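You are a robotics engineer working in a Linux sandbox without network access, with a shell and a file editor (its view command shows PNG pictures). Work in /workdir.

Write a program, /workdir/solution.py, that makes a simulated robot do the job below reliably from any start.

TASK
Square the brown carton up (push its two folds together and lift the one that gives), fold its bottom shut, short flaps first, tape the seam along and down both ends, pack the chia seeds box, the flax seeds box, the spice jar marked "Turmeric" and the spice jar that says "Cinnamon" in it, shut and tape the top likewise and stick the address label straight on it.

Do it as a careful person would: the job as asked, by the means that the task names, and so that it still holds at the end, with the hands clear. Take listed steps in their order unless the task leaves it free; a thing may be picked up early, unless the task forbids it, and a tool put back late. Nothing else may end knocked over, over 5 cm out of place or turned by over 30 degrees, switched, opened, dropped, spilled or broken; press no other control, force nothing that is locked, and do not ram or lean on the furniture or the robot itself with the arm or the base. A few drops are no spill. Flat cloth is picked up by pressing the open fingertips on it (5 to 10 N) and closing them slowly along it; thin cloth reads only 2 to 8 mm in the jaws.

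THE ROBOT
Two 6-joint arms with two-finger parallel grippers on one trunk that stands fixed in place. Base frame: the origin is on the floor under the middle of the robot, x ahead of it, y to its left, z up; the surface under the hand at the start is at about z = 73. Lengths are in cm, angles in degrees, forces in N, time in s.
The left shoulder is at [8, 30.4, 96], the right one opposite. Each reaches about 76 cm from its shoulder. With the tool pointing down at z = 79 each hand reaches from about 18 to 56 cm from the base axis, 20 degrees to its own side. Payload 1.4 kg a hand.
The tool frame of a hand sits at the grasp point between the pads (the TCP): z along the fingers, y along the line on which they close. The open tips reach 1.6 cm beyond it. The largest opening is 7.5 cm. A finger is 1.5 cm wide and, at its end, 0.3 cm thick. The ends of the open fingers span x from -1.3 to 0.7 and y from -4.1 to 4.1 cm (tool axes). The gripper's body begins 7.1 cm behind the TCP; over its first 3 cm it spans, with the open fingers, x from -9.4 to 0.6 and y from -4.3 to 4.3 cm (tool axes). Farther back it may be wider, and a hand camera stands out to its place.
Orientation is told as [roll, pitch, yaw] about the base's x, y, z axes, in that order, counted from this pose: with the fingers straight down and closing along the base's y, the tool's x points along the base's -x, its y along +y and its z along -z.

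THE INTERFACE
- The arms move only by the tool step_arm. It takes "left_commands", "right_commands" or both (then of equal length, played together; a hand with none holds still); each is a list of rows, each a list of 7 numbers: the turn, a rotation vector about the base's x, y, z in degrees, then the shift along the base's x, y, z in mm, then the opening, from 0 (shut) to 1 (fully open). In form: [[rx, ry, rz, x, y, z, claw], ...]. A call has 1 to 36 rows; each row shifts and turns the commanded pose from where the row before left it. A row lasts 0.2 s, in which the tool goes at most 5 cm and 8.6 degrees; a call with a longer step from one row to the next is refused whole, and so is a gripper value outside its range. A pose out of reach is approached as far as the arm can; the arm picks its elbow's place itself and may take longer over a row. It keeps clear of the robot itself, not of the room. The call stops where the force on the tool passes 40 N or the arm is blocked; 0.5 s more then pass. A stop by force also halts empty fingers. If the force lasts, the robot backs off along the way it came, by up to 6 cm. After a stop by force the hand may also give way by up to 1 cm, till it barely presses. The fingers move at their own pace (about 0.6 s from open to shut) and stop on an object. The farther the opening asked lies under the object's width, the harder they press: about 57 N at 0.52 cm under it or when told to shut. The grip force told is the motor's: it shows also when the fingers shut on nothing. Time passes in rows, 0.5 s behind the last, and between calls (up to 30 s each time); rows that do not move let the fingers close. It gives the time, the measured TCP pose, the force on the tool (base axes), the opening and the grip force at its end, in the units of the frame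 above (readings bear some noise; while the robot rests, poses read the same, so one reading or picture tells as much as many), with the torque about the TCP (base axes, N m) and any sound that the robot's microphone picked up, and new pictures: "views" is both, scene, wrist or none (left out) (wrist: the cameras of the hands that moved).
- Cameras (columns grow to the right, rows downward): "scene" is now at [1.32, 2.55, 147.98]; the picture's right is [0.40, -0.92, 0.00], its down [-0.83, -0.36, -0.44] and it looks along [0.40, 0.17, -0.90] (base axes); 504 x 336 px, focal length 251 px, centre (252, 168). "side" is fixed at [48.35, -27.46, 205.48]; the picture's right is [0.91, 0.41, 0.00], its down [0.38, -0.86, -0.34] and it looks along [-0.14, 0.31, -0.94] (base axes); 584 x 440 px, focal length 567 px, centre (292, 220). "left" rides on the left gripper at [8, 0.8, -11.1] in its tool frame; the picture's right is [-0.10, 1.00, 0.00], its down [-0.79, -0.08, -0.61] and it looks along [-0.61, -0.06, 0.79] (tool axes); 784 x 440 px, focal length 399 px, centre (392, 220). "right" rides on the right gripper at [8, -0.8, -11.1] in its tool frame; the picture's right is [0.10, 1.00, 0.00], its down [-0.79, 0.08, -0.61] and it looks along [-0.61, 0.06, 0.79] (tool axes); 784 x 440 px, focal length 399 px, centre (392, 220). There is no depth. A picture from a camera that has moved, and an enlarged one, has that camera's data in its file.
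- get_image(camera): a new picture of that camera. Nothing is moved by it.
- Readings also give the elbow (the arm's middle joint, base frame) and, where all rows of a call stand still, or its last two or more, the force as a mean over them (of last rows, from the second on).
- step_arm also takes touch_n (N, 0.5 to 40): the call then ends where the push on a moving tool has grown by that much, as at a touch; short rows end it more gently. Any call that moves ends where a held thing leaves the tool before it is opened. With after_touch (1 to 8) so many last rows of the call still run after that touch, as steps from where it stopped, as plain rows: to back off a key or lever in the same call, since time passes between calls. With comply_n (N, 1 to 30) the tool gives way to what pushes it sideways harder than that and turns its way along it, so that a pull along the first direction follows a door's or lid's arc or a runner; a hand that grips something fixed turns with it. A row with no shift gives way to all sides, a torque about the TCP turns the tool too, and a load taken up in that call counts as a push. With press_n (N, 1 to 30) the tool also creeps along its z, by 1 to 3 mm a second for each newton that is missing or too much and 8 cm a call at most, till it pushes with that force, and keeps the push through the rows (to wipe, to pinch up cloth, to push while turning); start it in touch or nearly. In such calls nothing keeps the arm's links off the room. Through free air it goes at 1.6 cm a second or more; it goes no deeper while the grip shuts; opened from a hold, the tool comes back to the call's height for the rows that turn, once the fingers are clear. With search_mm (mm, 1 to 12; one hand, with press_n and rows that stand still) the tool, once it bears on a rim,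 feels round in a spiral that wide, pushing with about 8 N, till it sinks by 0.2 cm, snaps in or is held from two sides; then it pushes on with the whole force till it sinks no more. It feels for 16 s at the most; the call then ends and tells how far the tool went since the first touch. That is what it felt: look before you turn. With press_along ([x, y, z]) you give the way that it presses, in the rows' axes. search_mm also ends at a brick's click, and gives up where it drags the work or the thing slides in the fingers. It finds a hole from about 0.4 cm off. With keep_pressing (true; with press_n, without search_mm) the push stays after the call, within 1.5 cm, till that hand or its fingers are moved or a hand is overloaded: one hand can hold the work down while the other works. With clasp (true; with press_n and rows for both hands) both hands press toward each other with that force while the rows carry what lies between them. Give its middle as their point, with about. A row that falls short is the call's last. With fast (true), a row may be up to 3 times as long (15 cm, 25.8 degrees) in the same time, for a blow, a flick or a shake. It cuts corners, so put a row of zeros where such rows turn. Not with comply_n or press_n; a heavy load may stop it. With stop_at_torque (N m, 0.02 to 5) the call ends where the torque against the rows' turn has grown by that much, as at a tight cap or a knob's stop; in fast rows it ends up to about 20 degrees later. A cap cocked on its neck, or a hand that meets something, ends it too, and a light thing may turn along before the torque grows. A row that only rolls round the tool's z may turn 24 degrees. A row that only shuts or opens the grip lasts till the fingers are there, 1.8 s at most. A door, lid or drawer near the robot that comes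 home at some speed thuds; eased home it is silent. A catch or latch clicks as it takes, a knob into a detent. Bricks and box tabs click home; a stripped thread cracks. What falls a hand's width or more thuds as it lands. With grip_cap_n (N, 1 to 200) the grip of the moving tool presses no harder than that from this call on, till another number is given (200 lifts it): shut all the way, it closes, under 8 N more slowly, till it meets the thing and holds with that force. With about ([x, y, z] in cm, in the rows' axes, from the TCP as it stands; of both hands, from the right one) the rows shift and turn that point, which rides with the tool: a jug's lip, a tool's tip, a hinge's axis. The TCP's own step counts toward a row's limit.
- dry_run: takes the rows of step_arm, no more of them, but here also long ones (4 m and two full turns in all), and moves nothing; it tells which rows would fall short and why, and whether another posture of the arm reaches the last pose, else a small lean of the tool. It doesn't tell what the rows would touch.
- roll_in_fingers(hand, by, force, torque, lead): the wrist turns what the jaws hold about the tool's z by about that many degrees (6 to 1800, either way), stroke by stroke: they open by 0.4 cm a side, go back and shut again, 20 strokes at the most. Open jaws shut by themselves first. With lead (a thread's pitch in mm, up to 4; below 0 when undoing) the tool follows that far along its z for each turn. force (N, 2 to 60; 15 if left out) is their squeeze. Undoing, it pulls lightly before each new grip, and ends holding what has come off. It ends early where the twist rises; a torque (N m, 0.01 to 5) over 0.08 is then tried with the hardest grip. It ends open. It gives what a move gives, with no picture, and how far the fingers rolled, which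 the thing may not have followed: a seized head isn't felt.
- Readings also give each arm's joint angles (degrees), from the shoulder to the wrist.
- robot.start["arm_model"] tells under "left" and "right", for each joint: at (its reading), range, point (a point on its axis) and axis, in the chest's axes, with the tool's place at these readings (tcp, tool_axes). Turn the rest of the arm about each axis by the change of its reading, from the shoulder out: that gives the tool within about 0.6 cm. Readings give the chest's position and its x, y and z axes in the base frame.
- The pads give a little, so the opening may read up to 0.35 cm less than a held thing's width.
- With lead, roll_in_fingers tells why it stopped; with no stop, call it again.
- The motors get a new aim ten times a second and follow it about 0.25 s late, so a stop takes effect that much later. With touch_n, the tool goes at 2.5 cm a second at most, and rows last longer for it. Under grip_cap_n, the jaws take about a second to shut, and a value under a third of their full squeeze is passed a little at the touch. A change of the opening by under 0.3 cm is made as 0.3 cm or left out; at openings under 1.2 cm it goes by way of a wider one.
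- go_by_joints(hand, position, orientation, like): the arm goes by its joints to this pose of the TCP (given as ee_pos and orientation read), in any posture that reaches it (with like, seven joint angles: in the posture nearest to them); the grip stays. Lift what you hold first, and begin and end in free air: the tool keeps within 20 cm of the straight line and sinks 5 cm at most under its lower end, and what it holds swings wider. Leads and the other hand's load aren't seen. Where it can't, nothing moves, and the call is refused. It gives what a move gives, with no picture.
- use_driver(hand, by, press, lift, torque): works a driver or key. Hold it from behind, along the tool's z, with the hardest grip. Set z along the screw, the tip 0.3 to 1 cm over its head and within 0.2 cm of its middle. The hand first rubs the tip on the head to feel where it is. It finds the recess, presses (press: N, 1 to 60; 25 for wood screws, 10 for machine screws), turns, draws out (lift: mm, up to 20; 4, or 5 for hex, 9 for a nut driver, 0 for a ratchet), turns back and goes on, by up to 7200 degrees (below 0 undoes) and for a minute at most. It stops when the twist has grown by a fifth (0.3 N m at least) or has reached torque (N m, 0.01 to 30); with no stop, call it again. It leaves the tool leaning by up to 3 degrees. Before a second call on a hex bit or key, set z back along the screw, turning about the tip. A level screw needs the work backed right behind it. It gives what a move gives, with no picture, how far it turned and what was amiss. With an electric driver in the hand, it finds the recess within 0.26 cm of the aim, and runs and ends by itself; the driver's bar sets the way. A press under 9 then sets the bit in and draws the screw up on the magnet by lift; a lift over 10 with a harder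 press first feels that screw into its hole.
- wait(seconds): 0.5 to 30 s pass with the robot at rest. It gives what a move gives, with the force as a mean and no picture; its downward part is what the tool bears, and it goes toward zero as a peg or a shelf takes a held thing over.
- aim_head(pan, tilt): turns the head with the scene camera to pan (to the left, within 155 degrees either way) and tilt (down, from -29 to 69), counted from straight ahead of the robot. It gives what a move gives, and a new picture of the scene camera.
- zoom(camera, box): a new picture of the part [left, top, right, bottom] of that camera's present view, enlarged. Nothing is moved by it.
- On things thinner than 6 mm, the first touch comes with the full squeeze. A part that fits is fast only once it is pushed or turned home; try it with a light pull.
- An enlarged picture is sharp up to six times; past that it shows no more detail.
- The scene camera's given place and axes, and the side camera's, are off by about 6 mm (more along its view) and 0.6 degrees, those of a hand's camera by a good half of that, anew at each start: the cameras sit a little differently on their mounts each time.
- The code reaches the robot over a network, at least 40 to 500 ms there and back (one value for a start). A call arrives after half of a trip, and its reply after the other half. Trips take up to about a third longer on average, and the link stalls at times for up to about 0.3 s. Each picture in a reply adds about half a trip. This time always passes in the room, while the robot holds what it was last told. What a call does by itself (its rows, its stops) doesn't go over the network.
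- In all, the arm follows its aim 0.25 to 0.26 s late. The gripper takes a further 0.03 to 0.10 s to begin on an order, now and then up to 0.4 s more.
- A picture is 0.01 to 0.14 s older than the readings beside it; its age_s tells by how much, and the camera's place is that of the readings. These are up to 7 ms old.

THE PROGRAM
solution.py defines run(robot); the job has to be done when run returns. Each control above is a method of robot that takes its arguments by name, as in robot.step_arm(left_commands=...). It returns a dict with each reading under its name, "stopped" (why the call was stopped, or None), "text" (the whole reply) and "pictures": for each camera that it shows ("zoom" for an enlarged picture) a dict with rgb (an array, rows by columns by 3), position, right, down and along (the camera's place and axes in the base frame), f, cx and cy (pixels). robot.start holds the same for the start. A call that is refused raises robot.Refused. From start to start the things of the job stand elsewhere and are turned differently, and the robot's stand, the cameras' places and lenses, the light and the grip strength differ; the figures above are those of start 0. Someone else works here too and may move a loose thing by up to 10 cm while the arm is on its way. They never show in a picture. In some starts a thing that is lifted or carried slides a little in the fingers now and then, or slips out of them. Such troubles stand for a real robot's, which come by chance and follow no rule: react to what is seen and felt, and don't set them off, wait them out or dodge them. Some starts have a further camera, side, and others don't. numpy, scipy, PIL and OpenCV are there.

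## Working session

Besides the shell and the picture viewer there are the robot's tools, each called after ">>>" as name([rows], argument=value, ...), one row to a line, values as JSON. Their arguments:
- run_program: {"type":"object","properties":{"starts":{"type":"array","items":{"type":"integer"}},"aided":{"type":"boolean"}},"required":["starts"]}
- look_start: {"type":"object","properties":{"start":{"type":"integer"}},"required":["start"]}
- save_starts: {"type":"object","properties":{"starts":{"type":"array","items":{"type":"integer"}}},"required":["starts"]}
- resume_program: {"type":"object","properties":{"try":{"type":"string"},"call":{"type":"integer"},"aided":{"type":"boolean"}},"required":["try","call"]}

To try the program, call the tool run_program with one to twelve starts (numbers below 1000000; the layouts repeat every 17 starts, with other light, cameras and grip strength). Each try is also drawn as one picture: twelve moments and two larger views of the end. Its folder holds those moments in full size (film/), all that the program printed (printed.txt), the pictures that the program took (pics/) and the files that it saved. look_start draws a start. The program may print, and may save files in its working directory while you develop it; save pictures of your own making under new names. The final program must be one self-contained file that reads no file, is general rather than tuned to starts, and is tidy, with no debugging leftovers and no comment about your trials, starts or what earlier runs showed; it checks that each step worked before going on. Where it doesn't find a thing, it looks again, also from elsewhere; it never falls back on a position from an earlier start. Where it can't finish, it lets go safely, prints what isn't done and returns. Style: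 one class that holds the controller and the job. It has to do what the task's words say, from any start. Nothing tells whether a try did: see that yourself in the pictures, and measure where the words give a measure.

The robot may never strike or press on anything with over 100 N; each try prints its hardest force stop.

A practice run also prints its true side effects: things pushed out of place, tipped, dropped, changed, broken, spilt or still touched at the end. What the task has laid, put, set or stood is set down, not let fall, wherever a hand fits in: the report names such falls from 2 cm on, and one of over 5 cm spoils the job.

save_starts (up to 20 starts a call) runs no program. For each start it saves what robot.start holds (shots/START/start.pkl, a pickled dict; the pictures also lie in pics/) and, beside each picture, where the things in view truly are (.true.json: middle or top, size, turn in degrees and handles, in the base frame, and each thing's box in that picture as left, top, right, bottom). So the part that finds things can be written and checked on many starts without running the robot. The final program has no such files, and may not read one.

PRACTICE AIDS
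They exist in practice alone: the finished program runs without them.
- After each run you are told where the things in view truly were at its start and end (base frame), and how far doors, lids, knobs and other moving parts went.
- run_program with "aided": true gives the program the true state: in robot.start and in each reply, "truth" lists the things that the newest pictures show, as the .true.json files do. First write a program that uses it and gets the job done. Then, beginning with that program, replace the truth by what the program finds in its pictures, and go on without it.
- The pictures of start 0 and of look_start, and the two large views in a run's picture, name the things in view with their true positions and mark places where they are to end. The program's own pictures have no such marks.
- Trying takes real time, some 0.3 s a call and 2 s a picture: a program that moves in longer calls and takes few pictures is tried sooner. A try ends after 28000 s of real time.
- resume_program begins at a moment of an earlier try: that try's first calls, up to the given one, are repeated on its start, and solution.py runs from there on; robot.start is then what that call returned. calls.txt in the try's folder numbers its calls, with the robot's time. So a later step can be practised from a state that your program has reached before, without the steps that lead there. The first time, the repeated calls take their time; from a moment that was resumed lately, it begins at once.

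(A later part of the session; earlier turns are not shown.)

View /workdir/view/a.png

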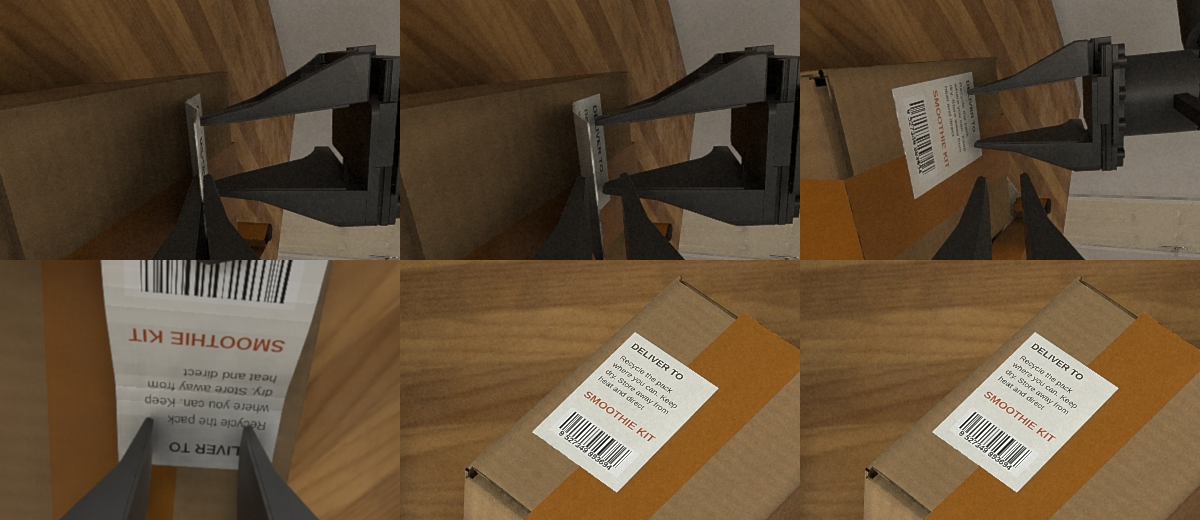

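```bash
cd /workdir
python3 - <<'E'
import re
def sub(p,a,b,n=1):
    s=open(p).read(); assert a in s,(p,a); open(p,'w').write(s.replace(a,b) if n==0 else s.replace(a,b,n))
sub('src/g_open.py',"self.mine('sq', self.measure_lying_carton())","self.measure_lying_carton()")
sub('src/h_carry.py',"self.mine('placed', self.measure_carton(skew=3, flaps=8 * (self.carton['upper'] > 10)))","self.check_carton(flaps=8 * (self.carton['upper'] > 10))")
sub('src/i_fold.py',"        self.tell('folded')\n","")
sub('src/f_survey.py',"del self.solids['unknown']","self.solids['unknown'] = []")
s=open('src/l_label.py').read()
s=re.sub(r"        self\.see\(.*\n","",s)
s=s.replace('''        self.load[hand] = label_load(np.linalg.inv(self.load[hand]['frame'] @ standing(*values[:3], 0)))''',
'''        if (abs(values[:3]) > (.5, .5, 2.5)).any():
            self.load[hand] = label_load(np.linalg.inv(self.load[hand]['frame'] @ standing(*values[:3], 0)))''')
s+='''
    def find_stuck_label(self, expected):
        """Where the label lies on the carton."""
        picture = self.look(corners(slab(expected, (18, 14), 1)), 5)
        values, quality = fit_best([picture], lambda v: label_model(expected @ standing(*v, -.3)),
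                                   [(0, 0, yaw) for yaw in (0, -10, 10)], (.8, .8, 5), keep=2)
        self.note('stuck', values, quality)
        if quality < .3:
            raise Trouble('the label is not on the carton')
        return expected @ standing(*values, 0)

    def stick_label(self):
        """Takes the label from its feeder and sticks it on the carton's top, along the seam."""
        if not self.label_plan or not self.label_plan['peeled']:
            self.label_plan = dict(self.best_plan('stick the label on', self.label_plans('left') + self.label_plans('right')), peeled=False)
            self.peel_label(self.label_plan)
            self.label_plan['peeled'] = True
        hand = self.label_plan['hand']
        if self.load[hand]:
            self.lay_label(self.label_plan)
        self.park()
        self.press_label(OTHER[hand], self.find_stuck_label(self.label_plan['place']))
        self.park()
        twist = wrap(yaw_of(self.find_stuck_label(self.label_plan['place'])) - yaw_of(self.carton['frame']), 180)
        self.note('twist', twist)
        if abs(twist) > 10:
            raise Trouble('the label sits askew')
'''
open('src/l_label.py','w').write(s)
sub('src/c_control.py',"        self.table_edge = None\n","        self.table_edge = None\n        self.gun_home = None\n        self.label_plan = None\n        self.packed = set()\n")

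# carton checks
s=open('src/f_survey.py').read()
s+='''
    def find_carton(self, *postures):
        """Searches far and wide for the carton in any of some states. Returns how well the best one fits."""
        self.park()
        picture = self.photo(corners(box(np.eye(4), (20, -42, TABLE), (68, 12, TABLE + 20))))
        picture['solids'] = [solid for name in (*THINGS, 'tape gun') if name not in self.packed for solid in self.solids[name]]
        steps = np.arange(-13, 13.1, .65)
        offsets, guesses, fits = np.column_stack(grid(steps, steps, [0])), [], []
        for carton in postures:
            middle = np.mean([frame[:3, 3] for frame in wall_frames(carton)], 0)
            for yaw in np.arange(-84, 91, 6):
                frame = turn(Z, yaw, middle) @ carton['frame']
                scores = scan(picture, lambda _: outline(carton_panels(dict(carton, frame=frame)).values()), None, offsets)
                guesses.append((scores.max() - abs(yaw) / 5000, dict(carton, frame=shift(offsets[scores.argmax()]) @ frame)))
        for _, self.carton in sorted(guesses, key=lambda guess: -guess[0])[:4]:
            fits.append((self.measure_carton(.6, 2, flaps=12 * (self.carton['upper'] < 89), picture=picture), self.carton))
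        quality, self.carton = max(fits, key=lambda fit: fit[0])
        return quality

    def check_carton(self, *others, **spreads):
        """Measures the carton. If it is not as expected it is searched for, also in other states."""
        expected = self.carton
        quality = self.measure_carton(**spreads)
        if quality < .24:
            measured = self.carton
            if self.find_carton(expected, *others) < quality + .02:
                self.carton = measured
'''
s=s.replace("def measure_carton(self, reach=2., turned=4., skew=3., flaps=0., clear=True):","def measure_carton(self, reach=2., turned=4., skew=3., flaps=0., picture=None):")
s=s.replace('''        if clear:
            self.clear_view(points)
        picture = self.look(middle + (points - middle) * (1.1 + reach / 15))
        picture['solids'] = [solid for name in (*THINGS, 'tape gun') for solid in self.solids.get(name, [])]
''','''        if not picture:
            self.clear_view(points)
            picture = self.look(middle + (points - middle) * (1.1 + reach / 15))
        picture['solids'] = [solid for name in (*THINGS, 'tape gun') if name not in self.packed for solid in self.solids[name]]
''')
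s=s.replace("""        picture = self.photo(corners(box(np.eye(4), (20, -42, TABLE), (68, 12, TABLE + 20))))
        picture['solids'] = [solid for name in (*THINGS, 'tape gun') if name not in self.packed for solid in self.solids[name]]
""","""        picture = self.photo(corners(box(np.eye(4), (20, -42, TABLE), (68, 12, TABLE + 20))))
""")
open('src/f_survey.py','w').write(s)

s=open('src/i_fold.py').read()
s+='''
    def shut_short_flaps(self):
        """Folds both short flaps until they stay bent in far enough for the long ones to go over them."""
        for _ in range(3):
            if self.carton['upper'][[RIGHT, LEFT]].min() > 48:
                return
            if abs(wrap(yaw_of(self.carton['frame']) + 87, 180)) > 22:
                self.place_carton(*self.free_place(40, -16, -85))
            self.face_carton(-90)
            self.fold_short_flaps(102)
            self.check_carton(flaps=(3, 12, 3, 12))
        raise Trouble('the short flaps do not stay in')

    def shut_long_flaps(self):
        """Turns the carton for taping and folds the long flaps over the short ones."""
        self.place_carton(*self.free_place(*TAPING_PLACE))
        for _ in range(5):
            upper = self.carton['upper']
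            if upper[[NEAR, FAR]].min() > 25 and upper[[RIGHT, LEFT]].min() > 70:
                return
            if upper[FAR] <= 25 or upper[[RIGHT, LEFT]].min() <= 70:
                way_out = self.hold_short_flaps()
                self.fold_long_flap(FAR)
                self.move('right', *way_out)
                self.check_carton(flaps=(3, 8, 12, 8))
            else:
                self.fold_long_flap(NEAR)
                self.check_carton(flaps=(12, 3, 5, 3))
        raise Trouble('the long flaps do not stay in')
'''
open('src/i_fold.py','w').write(s)
sub('src/b_models.py',"JARS = 'turmeric jar', 'cinnamon jar'\n","JARS = 'turmeric jar', 'cinnamon jar'\n# Where (x, y, yaw) the arms are best able to work on the standing carton.\nFOLDING_PLACE, TAPING_PLACE, PACKING_PLACE = (40, -16, -85), (44.5, -17, -48), (34.5, -11, -100)\n")
sub('src/i_fold.py',"self.free_place(40, -16, -85)","self.free_place(*FOLDING_PLACE)")

s=open('src/j_gun.py').read()
s+='''
    def fetch_gun(self):
        self.look_for_gun()
        if self.gun_home is None:
            self.gun_home = self.things['tape gun']
        self.turn_gun_for_taping()
        self.take_gun(1)

    def return_gun(self):
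        """Puts the gun back as it lay."""
        for _ in range(3):
            self.look_for_gun()
            apart = self.things['tape gun'] - self.gun_home
            if np.linalg.norm(apart[:2]) < 2 and abs(wrap(apart[2])) < 12:
                return
            self.take_gun(-1)
            self.lay_gun(self.gun_home)
        raise Trouble('the tape gun does not lie as it did')
'''
open('src/j_gun.py','w').write(s)

s=open('src/j_tape.py').read()
s=s.replace('''        for row in cut:
            self.roll_tape([row], backing)
            if 'snap' in self.heard:
                break
''','''        for row in cut:
            self.roll_tape([row], backing)
            if 'snap' in self.heard:
                break
''')
s+='''
    def taped_share(self):
        """How much of the seam, and of the end wall's upper part that the head sees, shows the colour of tape."""
        top = carton_top(self.carton)
        self.clear_view(corners(slab(top, (LENGTH + 2, WIDTH), 0)))
        picture = self.look(corners(box(top, (-12, -8, -6), (12, 8, 0))), 4)

        def blueness(points):
            return tones(sample(picture['rgb'], project(picture, apply(top, points))[None])[0])[:, 1]

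        def strip(across):
            return blueness(np.column_stack(grid(np.linspace(-8, 8, 17), across, [-.3])))

        def tail(across):
            return blueness(np.column_stack(grid([-LENGTH / 2 - BOARD], across, np.linspace(-1.2, -3.6, 5))))

        self.note('tape', [np.median(part(across)) for part in (strip, tail) for across in ([-.8, .8], [-5, 5])])
        return [np.mean(part([-.8, .8]) < np.median(part([-5, 5])) - .3) for part in (strip, tail)]

    def tape_shut(self):
        """Tapes the seam, lays the gun down and looks whether the tape holds the flaps."""
        self.place_carton(*self.free_place(*TAPING_PLACE))
        self.fetch_gun()
        stuck = self.tape_seam()
        self.lay_gun(self.things['tape gun'])
        self.check_carton(*self.with_flaps([42], NEAR, FAR), skew=0, flaps=(6, 0, 6, 0))
        shares = self.taped_share()
        self.note('taped', stuck, shares)
        if min(shares) < .7 or self.carton['upper'][[NEAR, FAR]].min() < 78:
            raise Trouble('the tape does not hold the seam')
        self.carton['upper'] = np.full(4, 90.)
'''
open('src/j_tape.py','w').write(s)

s=open('src/k_pack.py').read()
s=s.replace('''            if direct:
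                return
''','''            if direct:
                self.packed.add(name)
                self.park(plan['hand'])
                self.check_carton(skew=0, flaps=3)
                return
''')
s=s.replace('''        self.load[hand], self.solids[name] = goods_load(jar, grip), []
''','''        self.load[hand], self.solids[name] = dict(goods_load(jar, grip), name=name), []
''')
open('src/k_pack.py','w').write(s)
sub('src/b_models.py',"return {'frame': frame, 'weight': GUN_WEIGHT,","return {'name': 'tape gun', 'frame': frame, 'weight': GUN_WEIGHT,")
sub('src/b_models.py',"return {'frame': frame, 'weight': 0, 'centre': np.zeros(3), 'balls'","return {'name': 'label', 'frame': frame, 'weight': 0, 'centre': np.zeros(3),\n            'balls'")
E
cat > src/m_job.py <<'E'

    # ------------------------------------------------------------ the job

    def lying(self):
        return abs(self.carton['frame'][2, 2]) < .5

    def upended(self):
        """The carton's state if it were stood on the end that points away from the robot."""
        frame = turn(self.carton['frame'][:3, 0], -90) @ self.carton['frame']
        return dict(self.carton, frame=self.resting(frame, *self.carton['frame'][:2, 3]))

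    def set_upright(self, place):
        """Stands the lying carton up at a place."""
        for _ in range(3):
            if not self.lying():
                return
            before = self.carton
            self.stand_up(*self.free_place(*place))
            self.check_carton(before, flaps=5)
        raise Trouble('the carton does not stand')

    def lay_over(self):
        """Tips the carton, whose upper end is taped shut, on to its side."""
        for _ in range(3):
            if self.lying():
                return
            before = self.carton
            self.tumble_carton((50, self.free_place(46, -16, -90)[1]))
            self.check_carton(before, skew=0)
        raise Trouble('the carton does not tip over')

    def back_off(self, hand):
        """Stops a hand's pushing, lets go of a flap and draws the hand a little away from all that it is near."""
        frame = self.hand_pose(hand)
        self.move(hand, frame, step=3)
        if not self.load[hand] and self.opening[hand] == 0 and self.width(hand) > .1:
            self.grip(hand, min(self.width(hand) + 1.5, FULL_OPENING))
        directions = unit([Z, Z - frame[:3, 2], .2 * Z - frame[:3, 2], Z - X, Z + Y, Z - Y])
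        ways = shift(directions[:, None] * np.array([1, 2.5, 4, 6])[:, None]) @ frame
        angles, margin = self.solve(hand, ways)
        room = np.minimum(self.clearance(hand, angles, self.obstacles()), 2).mean(1)
        if room.max() < 2 and margin.min(1).max() > 0:
            self.move(hand, *ways[np.argmax(room - 9 * (margin.min(1) < 0))], step=1.2)

    def put_down(self, hand):
        """Sets what a hand holds back where it was taken; the label stays in the fingers."""
        name = self.load[hand]['name']
        if name == 'tape gun':
            self.lay_gun(self.things[name])
        elif name != 'label':
            down = self.load[hand]['taken']
            self.travel(hand, shift(6 * Z) @ down)
            self.move(hand, down, step=.8, hold=2)
            self.load[hand] = None
            self.grip(hand, 6.2)
            self.note_thing(name, self.things[name])
            self.move(hand, shift(7 * Z) @ down)

    def free_hands(self):
        for hand in SIDE:
            if self.load[hand] and self.load[hand]['name'] != 'label' and self.width(hand) < 1:
                self.load[hand] = None
        for hand in sorted(SIDE, key=lambda hand: bool(self.load[hand])):
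            self.back_off(hand)
        for hand in sorted(SIDE, key=lambda hand: bool(self.load[hand])):
            if self.load[hand]:
                self.put_down(hand)
            self.park(hand)

    def recover(self):
        """Frees the hands and looks where everything is now."""
        self.free_hands()
        if self.solids['unknown']:
            return
        picture = self.overview()
        self.take_tone_of_wood(picture)
        for name in THINGS:
            if name not in self.packed and not (name == 'label' and self.label_plan and self.label_plan['peeled']):
                self.find_thing(name, picture)
        if not self.lying():
            self.check_carton(flaps=12)
        elif self.carton['skew'] < 80:
            if self.measure_lying_carton() < .24:
                self.find_flat_carton(picture)
        else:
            self.check_carton(self.upended())

    def steps(self):
        def closing(end):
            return [(f'fold the short {end} flaps', self.shut_short_flaps), (f'fold the long {end} flaps', self.shut_long_flaps),
                    (f'tape the {end}', self.tape_shut)]

        return [('look the table over', self.survey), ('square the carton up', self.square_up),
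                ('stand the carton bottom up', lambda: self.set_upright(FOLDING_PLACE)), *closing('bottom'),
                ('tip the carton over', self.lay_over), ('stand the carton upright', lambda: self.set_upright(PACKING_PLACE)),
                *((f'pack the {name}', lambda name=name: self.pack(name)) for name in PLACES), *closing('top'),
                ('stick the label on', self.stick_label), ('put the tape gun back', self.return_gun),
                ('take the hands away', self.park)]

    def insist(self, step):
        """Tries a step a few times. Returns None once it has worked, else what went wrong."""
        for attempt in range(4):
            try:
                if attempt:
                    self.recover()
                step()
                return None
            except (Trouble, self.robot.Refused) as error:
                trouble = str(error)
                self.note('TROUBLE', trouble)
        return trouble

    def do_job(self):
        steps = self.steps()
        for index, (_, step) in enumerate(steps):
            trouble = self.insist(step)
            if trouble:
                self.insist(self.free_hands)
                print(f'Gave up: {trouble}. Not done:', ', '.join(name for name, _ in steps[index:]))
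                return
        print('The carton is packed, taped and labelled.')
E
cat > src/z_run.py <<'E'


def run(robot):
    CartonPacker(robot).do_job()
E
sed -i "s/dict(goods_load(jar, grip), name=name), \[\]/dict(goods_load(jar, grip), name=name, taken=take[2]), []/" src/k_pack.py
python3 - <<'E'
p='/workdir/dev/wrap.py'; s=open(p).read()
s=s.replace("    def snap(s, scale=3):",'''    def measure_carton(s, *a, **k):
        q = super().measure_carton(*a, **k)
        if k.get('picture') is None: s.mine('m', q)
        return q
    def find_carton(s, *a):
        q = super().find_carton(*a); s.mine('SEARCH', q); return q
    first, last = 0, 99
    def steps(s):
        def wrapped(i, name, step):
            def go():
                try: step()
                except Trouble as e:
                    print(f'[{s.n}] in', [f.name for f in traceback.extract_tb(e.__traceback__)[1:] if f.name != '<lambda>']); raise
                s.mark('%02d' % i + ''.join(w[:4] for w in name.split() if w not in ('the', 'carton')))
            return name, go
        return [wrapped(i, *st) for i, st in enumerate(super().steps()) if s.first <= i <= s.last]
    def snap(s, scale=3):''')
s=s.replace("        print(f\"  {tag} q={q:.2f} at {f[:3,3]} yaw {yaw_of(f):.1f} skew {c['skew']:.0f} up {c['upper'].round()}\", end=' '); s.tell()","        print(f\"  {tag} q={q:.2f} at {f[:3,3].round(1)} yaw {yaw_of(f):.1f} skew {c['skew']:.0f} up {c['upper'].round()}\", end=' '); s.tell()")
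s=s.replace("    def note(s, *a): print(","    def note(s, *a):\n        if a[0] not in ('steer', 'probe', 'touch') or s.verbose: print(")
s=s.replace("d.pop('reading', None); s.__dict__.update(d)","[d.pop(k, None) for k in ('reading', 'verbose', 'first', 'last')]; s.__dict__.update(d); s.solids.setdefault('unknown', [])")
open(p,'w').write(s)
E
cat > dev/all.py <<'E'
def run(robot):
    b = Dev(robot); b.do_job(); b.snap(5)
E
cat >> dev/mockmore.py <<'E'
M.Refused = type('Refused', (Exception,), {})
Mock.measure_label = lambda s, h: 1
Mock.find_stuck_label = lambda s, e: e
Mock.taped_share = lambda s: [1, 1]
Mock.take_tone_of_wood = lambda s, p: Dev.take_tone_of_wood(s, p) if p else None
def _sq(s): s.solids['unknown'] = []; Dev.square_up(s)
Mock.square_up = _sq
def _ins(s, step):
    step()
Mock.insist = _ins
E
time python3 tools/mock3.py dev/all.py 0 1 2 3 4 5 6 7 8 9 10 11 12 13 2>&1 | cut -c1-200
```

```text
  fold a long flap ok 4/730  why left #55 -0.11: margin 14@7 q=[ 43.  41. 126. -74.  70.  74.] jump 15 room -0.1@6 (solid -0.1 ball 16/63 at [40. -8. 93.] box [ 48. -13.  92.] [8.8 0.2 3.2]) z=[ 0.48 
  fold a long flap ok 1/730  why left #701 -0.15: margin 7@7 q=[ 62.  55. 121. -81. 118. -73.] jump 16 room -0.2@7 (solid -0.2 ball 39/63 at [33. -7. 82.] box [32. -7. 77.] [2.  2.  3.7]) z=[ 0.83 -0.
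  fold a long flap ok 0/730  why left #26 -0.33: margin 4@7 q=[ 44.  55. 123. -84.  71.  74.] jump 15 room -0.4@7 (solid -0.4 ball 41/63 at [35. -5. 82.] box [37. -8. 77.] [2.8 1.8 3.7]) z=[ 0.46 -0.8
The carton is packed, taped and labelled.
0 mock ok t=1121 cpu=20
  fold a long flap ok 4/730  why left #55 -0.11: margin 16@7 q=[ 43.  42. 124. -72.  71.  74.] jump 15 room -0.1@6 (solid -0.1 ball 16/63 at [40. -9. 93.] box [ 48. -14.  92.] [8.8 0.2 3.2]) z=[ 0.48 
  fold a long flap ok 2/730  why left #701 -0.15: margin 9@7 q=[ 62.  56. 118. -79. 118. -73.] jump 16 room -0.2@7 (solid -0.2 ball 39/63 at [34. -8. 82.] box [32. -7. 77.] [2.  2.  3.7]) z=[ 0.83 -0.
  fold a long flap ok 0/730  why left #26 -0.46: margin 6@7 q=[ 44.  56. 120. -82.  72.  74.] jump 15 room -0.6@7 (solid -0.6 ball 41/63 at [35. -6. 82.] box [37. -8. 77.] [2.8 1.8 3.7]) z=[ 0.46 -0.8
The carton is packed, taped and labelled.
1 mock ok t=1104 cpu=17
  fold a long flap ok 4/730  why left #55 -0.11: margin 16@7 q=[ 43.  42. 124. -72.  71.  74.] jump 15 room -0.1@6 (solid -0.1 ball 16/63 at [40. -9. 93.] box [ 48. -14.  92.] [8.8 0.2 3.2]) z=[ 0.48 
  fold a long flap ok 2/730  why left #701 -0.15: margin 9@7 q=[ 62.  56. 118. -79. 118. -73.] jump 16 room -0.2@7 (solid -0.2 ball 39/63 at [34. -8. 82.] box [32. -7. 77.] [2.  2.  3.7]) z=[ 0.83 -0.
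  fold a long flap ok 0/730  why left #26 -0.46: margin 6@7 q=[ 44.  56. 120. -82.  72.  74.] jump 15 room -0.6@7 (solid -0.6 ball 41/63 at [35. -6. 82.] box [37. -8. 77.] [2.8 1.8 3.7]) z=[ 0.46 -0.8
[311] in ['stick_label', 'lay_label', 'move', 'follow', 'commands']
2 TROUBLE the right arm cannot reach that far ['do_job', '_ins', 'go', 'stick_label', 'lay_label', 'move', 'follow', 'commands']
  fold a long flap ok 4/730  why left #55 -0.11: margin 16@7 q=[ 43.  42. 124. -72.  71.  74.] jump 15 room -0.1@6 (solid -0.1 ball 16/63 at [40. -9. 93.] box [ 48. -14.  92.] [8.8 0.2 3.2]) z=[ 0.48 
  fold a long flap ok 1/730  why left #26 -0.27: margin 6@7 q=[ 44.  56. 120. -82.  72.  74.] jump 15 room -0.3@7 (solid -0.3 ball 14/63 at [ 37. -11.  83.] box [ 41. -13.  82.] [6.3 0.2 3.2]) z=[ 0.4
The carton is packed, taped and labelled.
3 mock ok t=1108 cpu=19
  fold a long flap ok 4/730  why left #55 -0.11: margin 18@7 q=[ 41.  44. 120. -70.  69.  74.] jump 16 room -0.1@6 (solid -0.1 ball 16/63 at [42. -9. 93.] box [ 50. -14.  92.] [8.8 0.2 3.2]) z=[ 0.48 
  fold a long flap ok 1/730  why left #26 -0.27: margin 9@7 q=[ 42.  57. 116. -79.  70.  74.] jump 15 room -0.3@7 (solid -0.3 ball 14/63 at [ 39. -11.  83.] box [ 43. -13.  82.] [6.3 0.2 3.2]) z=[ 0.4
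The carton is packed, taped and labelled.
4 mock ok t=1121 cpu=15
  fold a long flap ok 4/730  why left #55 -0.11: margin 16@7 q=[ 43.  42. 124. -72.  71.  74.] jump 15 room -0.1@6 (solid -0.1 ball 16/63 at [40. -9. 93.] box [ 48. -14.  92.] [8.8 0.2 3.2]) z=[ 0.48 
  fold a long flap ok 1/730  why left #26 -0.27: margin 6@7 q=[ 44.  56. 120. -82.  72.  74.] jump 15 room -0.3@7 (solid -0.3 ball 14/63 at [ 37. -11.  83.] box [ 41. -13.  82.] [6.3 0.2 3.2]) z=[ 0.4
The carton is packed, taped and labelled.
5 mock ok t=1094 cpu=19
  fold a long flap ok 4/730  why left #55 -0.11: margin 16@7 q=[ 43.  42. 124. -72.  71.  74.] jump 15 room -0.1@6 (solid -0.1 ball 16/63 at [40. -9. 93.] box [ 48. -14.  92.] [8.8 0.2 3.2]) z=[ 0.48 
  fold a long flap ok 3/730  why left #672 -0.14: margin 8@7 q=[ 61.  56. 118. -80. 117. -73.] jump 16 room -0.2@7 (solid -0.2 ball 39/63 at [34. -7. 82.] box [32. -9. 77.] [2.  2.  3.7]) z=[ 0.83 -0.
  fold a long flap ok 1/730  why left #26 -0.27: margin 6@7 q=[ 44.  56. 120. -82.  72.  74.] jump 15 room -0.3@7 (solid -0.3 ball 14/63 at [ 37. -11.  83.] box [ 41. -13.  82.] [6.3 0.2 3.2]) z=[ 0.4
The carton is packed, taped and labelled.
6 mock ok t=1104 cpu=18
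  fold a long flap ok 4/730  why left #55 -0.11: margin 16@7 q=[ 43.  42. 124. -72.  71.  74.] jump 15 room -0.1@6 (solid -0.1 ball 16/63 at [40. -9. 93.] box [ 48. -14.  92.] [8.8 0.2 3.2]) z=[ 0.48 
  fold a long flap ok 2/730  why left #701 -0.11: margin 9@7 q=[ 62.  56. 118. -79. 118. -73.] jump 16 room -0.1@7 (solid -0.1 ball 39/63 at [34. -8. 82.] box [32. -7. 77.] [2.  2.  3.7]) z=[ 0.83 -0.
  fold a long flap ok 0/730  why left #26 -0.46: margin 6@7 q=[ 44.  56. 120. -82.  72.  74.] jump 15 room -0.6@7 (solid -0.6 ball 41/63 at [35. -6. 82.] box [37. -8. 77.] [2.8 1.8 3.7]) z=[ 0.46 -0.8
The carton is packed, taped and labelled.
7 mock ok t=1094 cpu=18
  fold a long flap ok 4/730  why left #55 -0.11: margin 21@7 q=[ 47.  46. 116. -67.  75.  74.] jump 15 room -0.1@6 (solid -0.1 ball 16/63 at [ 40. -13.  93.] box [ 48. -18.  92.] [8.8 0.2 3.2]) z=[ 0.
  fold a long flap ok 1/730  why left #26 -0.27: margin 11@7 q=[ 48.  58. 112. -77.  76.  75.] jump 15 room -0.3@7 (solid -0.3 ball 14/63 at [ 37. -15.  83.] box [ 41. -17.  82.] [6.3 0.2 3.2]) z=[ 0.
The carton is packed, taped and labelled.
8 mock ok t=1063 cpu=16
  fold a long flap ok 4/730  why left #55 -0.11: margin 16@7 q=[ 43.  42. 124. -72.  71.  74.] jump 15 room -0.1@6 (solid -0.1 ball 16/63 at [40. -9. 93.] box [ 48. -14.  92.] [8.8 0.2 3.2]) z=[ 0.48 
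  fold a long flap ok 1/730  why left #26 -0.27: margin 6@7 q=[ 44.  56. 120. -82.  72.  74.] jump 15 room -0.3@7 (solid -0.3 ball 14/63 at [ 37. -11.  83.] box [ 41. -13.  82.] [6.3 0.2 3.2]) z=[ 0.4
The carton is packed, taped and labelled.
9 mock ok t=1086 cpu=18
  fold a long flap ok 4/730  why left #55 -0.11: margin 17@7 q=[ 44.  43. 122. -71.  72.  74.] jump 15 room -0.1@6 (solid -0.1 ball 16/63 at [ 40. -10.  93.] box [ 48. -15.  92.] [8.8 0.2 3.2]) z=[ 0.
  fold a long flap ok 1/730  why left #26 -0.27: margin 7@7 q=[ 45.  56. 118. -81.  73.  74.] jump 15 room -0.3@7 (solid -0.3 ball 14/63 at [ 37. -12.  83.] box [ 41. -14.  82.] [6.3 0.2 3.2]) z=[ 0.4
The carton is packed, taped and labelled.
10 mock ok t=1086 cpu=18
  fold a long flap ok 4/730  why left #55 -0.11: margin 16@7 q=[ 43.  42. 124. -72.  71.  74.] jump 15 room -0.1@6 (solid -0.1 ball 16/63 at [40. -9. 93.] box [ 48. -14.  92.] [8.8 0.2 3.2]) z=[ 0.48 
  fold a long flap ok 2/730  why left #701 -0.15: margin 9@7 q=[ 62.  56. 118. -79. 118. -73.] jump 16 room -0.2@7 (solid -0.2 ball 39/63 at [34. -8. 82.] box [32. -7. 77.] [2.  2.  3.7]) z=[ 0.83 -0.
  fold a long flap ok 0/730  why left #26 -0.46: margin 6@7 q=[ 44.  56. 120. -82.  72.  74.] jump 15 room -0.6@7 (solid -0.6 ball 41/63 at [35. -6. 82.] box [37. -8. 77.] [2.8 1.8 3.7]) z=[ 0.46 -0.8
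The carton is packed, taped and labelled.
11 mock ok t=1064 cpu=15
  fold a long flap ok 4/730  why left #55 -0.11: margin 16@7 q=[ 43.  42. 124. -72.  71.  74.] jump 15 room -0.1@6 (solid -0.1 ball 16/63 at [40. -9. 93.] box [ 48. -14.  92.] [8.8 0.2 3.2]) z=[ 0.48 
  fold a long flap ok 2/730  why left #701 -0.15: margin 9@7 q=[ 62.  56. 118. -79. 118. -73.] jump 16 room -0.2@7 (solid -0.2 ball 39/63 at [34. -8. 82.] box [32. -7. 77.] [2.  2.  3.7]) z=[ 0.83 -0.
  fold a long flap ok 0/730  why left #26 -0.46: margin 6@7 q=[ 44.  56. 120. -82.  72.  74.] jump 15 room -0.6@7 (solid -0.6 ball 41/63 at [35. -6. 82.] box [37. -8. 77.] [2.8 1.8 3.7]) z=[ 0.46 -0.8
The carton is packed, taped and labelled.
12 mock ok t=1109 cpu=17
  fold a long flap ok 4/730  why left #55 -0.11: margin 16@7 q=[ 43.  42. 124. -72.  71.  74.] jump 15 room -0.1@6 (solid -0.1 ball 16/63 at [40. -9. 93.] box [ 48. -14.  92.] [8.8 0.2 3.2]) z=[ 0.48 
  fold a long flap ok 2/730  why left #701 -0.11: margin 9@7 q=[ 62.  56. 118. -79. 118. -73.] jump 16 room -0.1@7 (solid -0.1 ball 39/63 at [34. -8. 82.] box [36. -7. 77.] [2.  2.  3.7]) z=[ 0.83 -0.
  fold a long flap ok 0/730  why left #26 -0.43: margin 6@7 q=[ 44.  56. 120. -82.  72.  74.] jump 15 room -0.5@7 (solid -0.5 ball 41/63 at [35. -6. 82.] box [36. -7. 77.] [2.  2.  3.7]) z=[ 0.46 -0.8
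The carton is packed, taped and labelled.
13 mock ok t=1111 cpu=17
real	4m7.898s
user	3m54.406s
sys	0m13.056s
```

```bash
cd /workdir && python3 - <<'E'
def sub(p,a,b,n=1):
    s=open(p).read(); assert a in s,(p,a); open(p,'w').write(s.replace(a,b) if n==0 else s.replace(a,b,n))
sub('src/c_control.py',"self.packed = set()","self.packed = {}")
sub('src/c_control.py',"""carton_panels(self.carton).items()})
""","""carton_panels(self.carton).items()})
            solids['packed'] = [goods_solid(name in JARS, self.carton['frame'] @ place) for name, place in self.packed.items()]
""")
sub('src/k_pack.py',"""                self.packed.add(name)
""","""                self.packed[name], self.solids[name] = np.linalg.inv(self.carton['frame']) @ plan['lowered'][-1], []
""")
sub('src/f_survey.py',"for name in (*THINGS, 'tape gun') if name not in self.packed for solid","for name in (*THINGS, 'tape gun') for solid")
s=open('src/l_label.py').read()
s=s.replace('''    def label_plans(self, hand):''','''    @staticmethod
    def laying_way(label, grip):
        """Poses in which a hand brings the label down to a pose, and then draws out from under it."""
        down, end = label @ grip, label[..., :3, 0] * (1, 1, 0)
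        return np.stack([shift(3 * Z) @ down, down, shift(2.5 * end) @ down @ shift(-Z),
                         shift(3 * end + 3 * Z) @ down @ shift(-2 * Z)], -3)

    def label_plans(self, hand):''')
s=s.replace("laid = shift([3 * Z, 0 * Z]) @ (places @ turn(Y, -tilt, nose))[:, None]","laid = places @ turn(Y, -tilt, nose)")
s=s.replace("self.rate(hand, laid @ grip, self.obstacles(), opening=1., tips=2, other=()) for grip in grips])","self.rate(hand, self.laying_way(laid, grip), self.obstacles(), opening=1.2, tips=2, other=())\n                           for grip in grips])")
s=s.replace("self.travel(hand, plan['laid'][0] @ plan['grip'], hold=2)","self.travel(hand, self.laying_way(plan['laid'], plan['grip'])[0], hold=2)")
s=s.replace("above, down = plan['laid'] @ np.linalg.inv(self.load[hand]['frame'])","above, down, out, away = self.laying_way(plan['laid'], np.linalg.inv(self.load[hand]['frame']))")
s=s.replace("        out = shift(2.5 * plan['place'][:3, 0]) @ down @ shift(-1.5 * Z)\n","").replace("out @ correction, shift(3 * Z) @ out @ shift(-3 * Z), step=.5)","out @ correction, away, step=.5)")
open('src/l_label.py','w').write(s)
sub('dev/wrap.py',"rating[k] < .25","rating[k] < -.05")
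E
cat > dev/all.py <<'E'
def run(robot):
    import sys
    out = sys.stdout; sys.stdout = open('log.txt', 'w', buffering=1)
    b = Dev(robot)
    try: b.do_job(); b.park(); keep('end', b.look(carton_top(b.carton)[None, :3, 3], 5))
    except Exception: traceback.print_exc(file=sys.stdout)
    sys.stdout = out; L = open('log.txt').read().splitlines()
    print(*[l[:110] for l in L if 'TROUBLE' in l][:4], L[-1][:110], sep='\n')
E
cat > dev/allm.py <<'E'
def run(robot):
    b = Dev(robot); b.do_job()
E
sed -i 's/^def run(robot):\n//' /tmp/m2.py; cat > /tmp/m2.py <<'E'
def run(robot):
    b = Dev(robot); b.verbose = True
    P = b.free_place(44.5, -17, -48)
    b.stand(*P, upper=(90,) * 4, lower=(90,) * 4)
    for n in PLACES: b.solids[n] = []
    b.stick_label(); p = b.label_plan; T = np.linalg.inv(carton_top(b.carton))
    print(p['hand'], 'r %.2f c %.2f' % (p['rating'], p['cost']), 'z', p['grip'][:3, 2], p['grip'][:2, 3], 'pitch %.0f' % np.degrees(np.arcsin(-p['take'][0][2, 2])), (T @ p['place'])[:2, 3], 'tilt %.0f' % np.degrees(np.arcsin(p['laid'][2, 0])), end=' ')
E
python3 tools/mock3.py /tmp/m2.py 0 1 2 3 4 5 6 7 8 9 10 11 12 13 2>&1 | cut -c1-160; ./build dev/all.py
```

```text
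left r 0.57 c 0.38 z [-0.97  0.26 -0.  ] [ 4.52 -0.23] pitch 10 [0.  3.1] tilt 20 0 mock ok t=110 cpu=2
right r 0.70 c 0.98 z [-0.26  0.97 -0.  ] [ 3.88 -2.77] pitch 10 [0.  3.1] tilt 27 1 mock ok t=116 cpu=2
left r 0.51 c 0.60 z [-0.71  0.71 -0.  ] [ 4.29 -0.64] pitch 20 [0.  3.1] tilt 20 2 mock ok t=113 cpu=2
left r 0.70 c 0.38 z [-1. -0. -0.] [4.55 0.  ] pitch 10 [0.  3.1] tilt 20 3 mock ok t=113 cpu=3
left r 0.70 c 0.38 z [-0.97 -0.26 -0.  ] [4.52 0.23] pitch 10 [-0.   3.1] tilt 20 4 mock ok t=109 cpu=3
left r 0.70 c 0.64 z [-0.97 -0.26 -0.  ] [4.52 2.13] pitch 20 [0.  3.1] tilt 20 5 mock ok t=112 cpu=2
left r 0.70 c 0.54 z [-1. -0. -0.] [4.55 0.  ] pitch 20 [0.  3.1] tilt 20 6 mock ok t=102 cpu=2
left r 0.70 c 0.64 z [-0.97 -0.26 -0.  ] [4.52 2.13] pitch 20 [0.  3.1] tilt 20 7 mock ok t=111 cpu=3
left r 0.70 c 0.54 z [-1. -0. -0.] [4.55 0.  ] pitch 20 [0.  3.1] tilt 20 8 mock ok t=112 cpu=3
left r 0.66 c 0.70 z [-0.71  0.71 -0.  ] [ 4.29 -2.54] pitch 20 [0.  3.1] tilt 20 9 mock ok t=113 cpu=2
left r 0.70 c 0.38 z [-1. -0. -0.] [4.55 0.  ] pitch 10 [-0.   3.1] tilt 20 10 mock ok t=108 cpu=3
left r 0.70 c 0.38 z [-1. -0. -0.] [4.55 0.  ] pitch 10 [0.  3.1] tilt 20 11 mock ok t=108 cpu=2
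left r 0.68 c 0.38 z [-0.97  0.26 -0.  ] [ 4.52 -0.23] pitch 10 [0.  3.1] tilt 20 12 mock ok t=113 cpu=2
left r 0.70 c 0.43 z [-0.71 -0.71 -0.  ] [4.29 0.64] pitch 10 [0.  3.1] tilt 20 13 mock ok t=107 cpu=2
```

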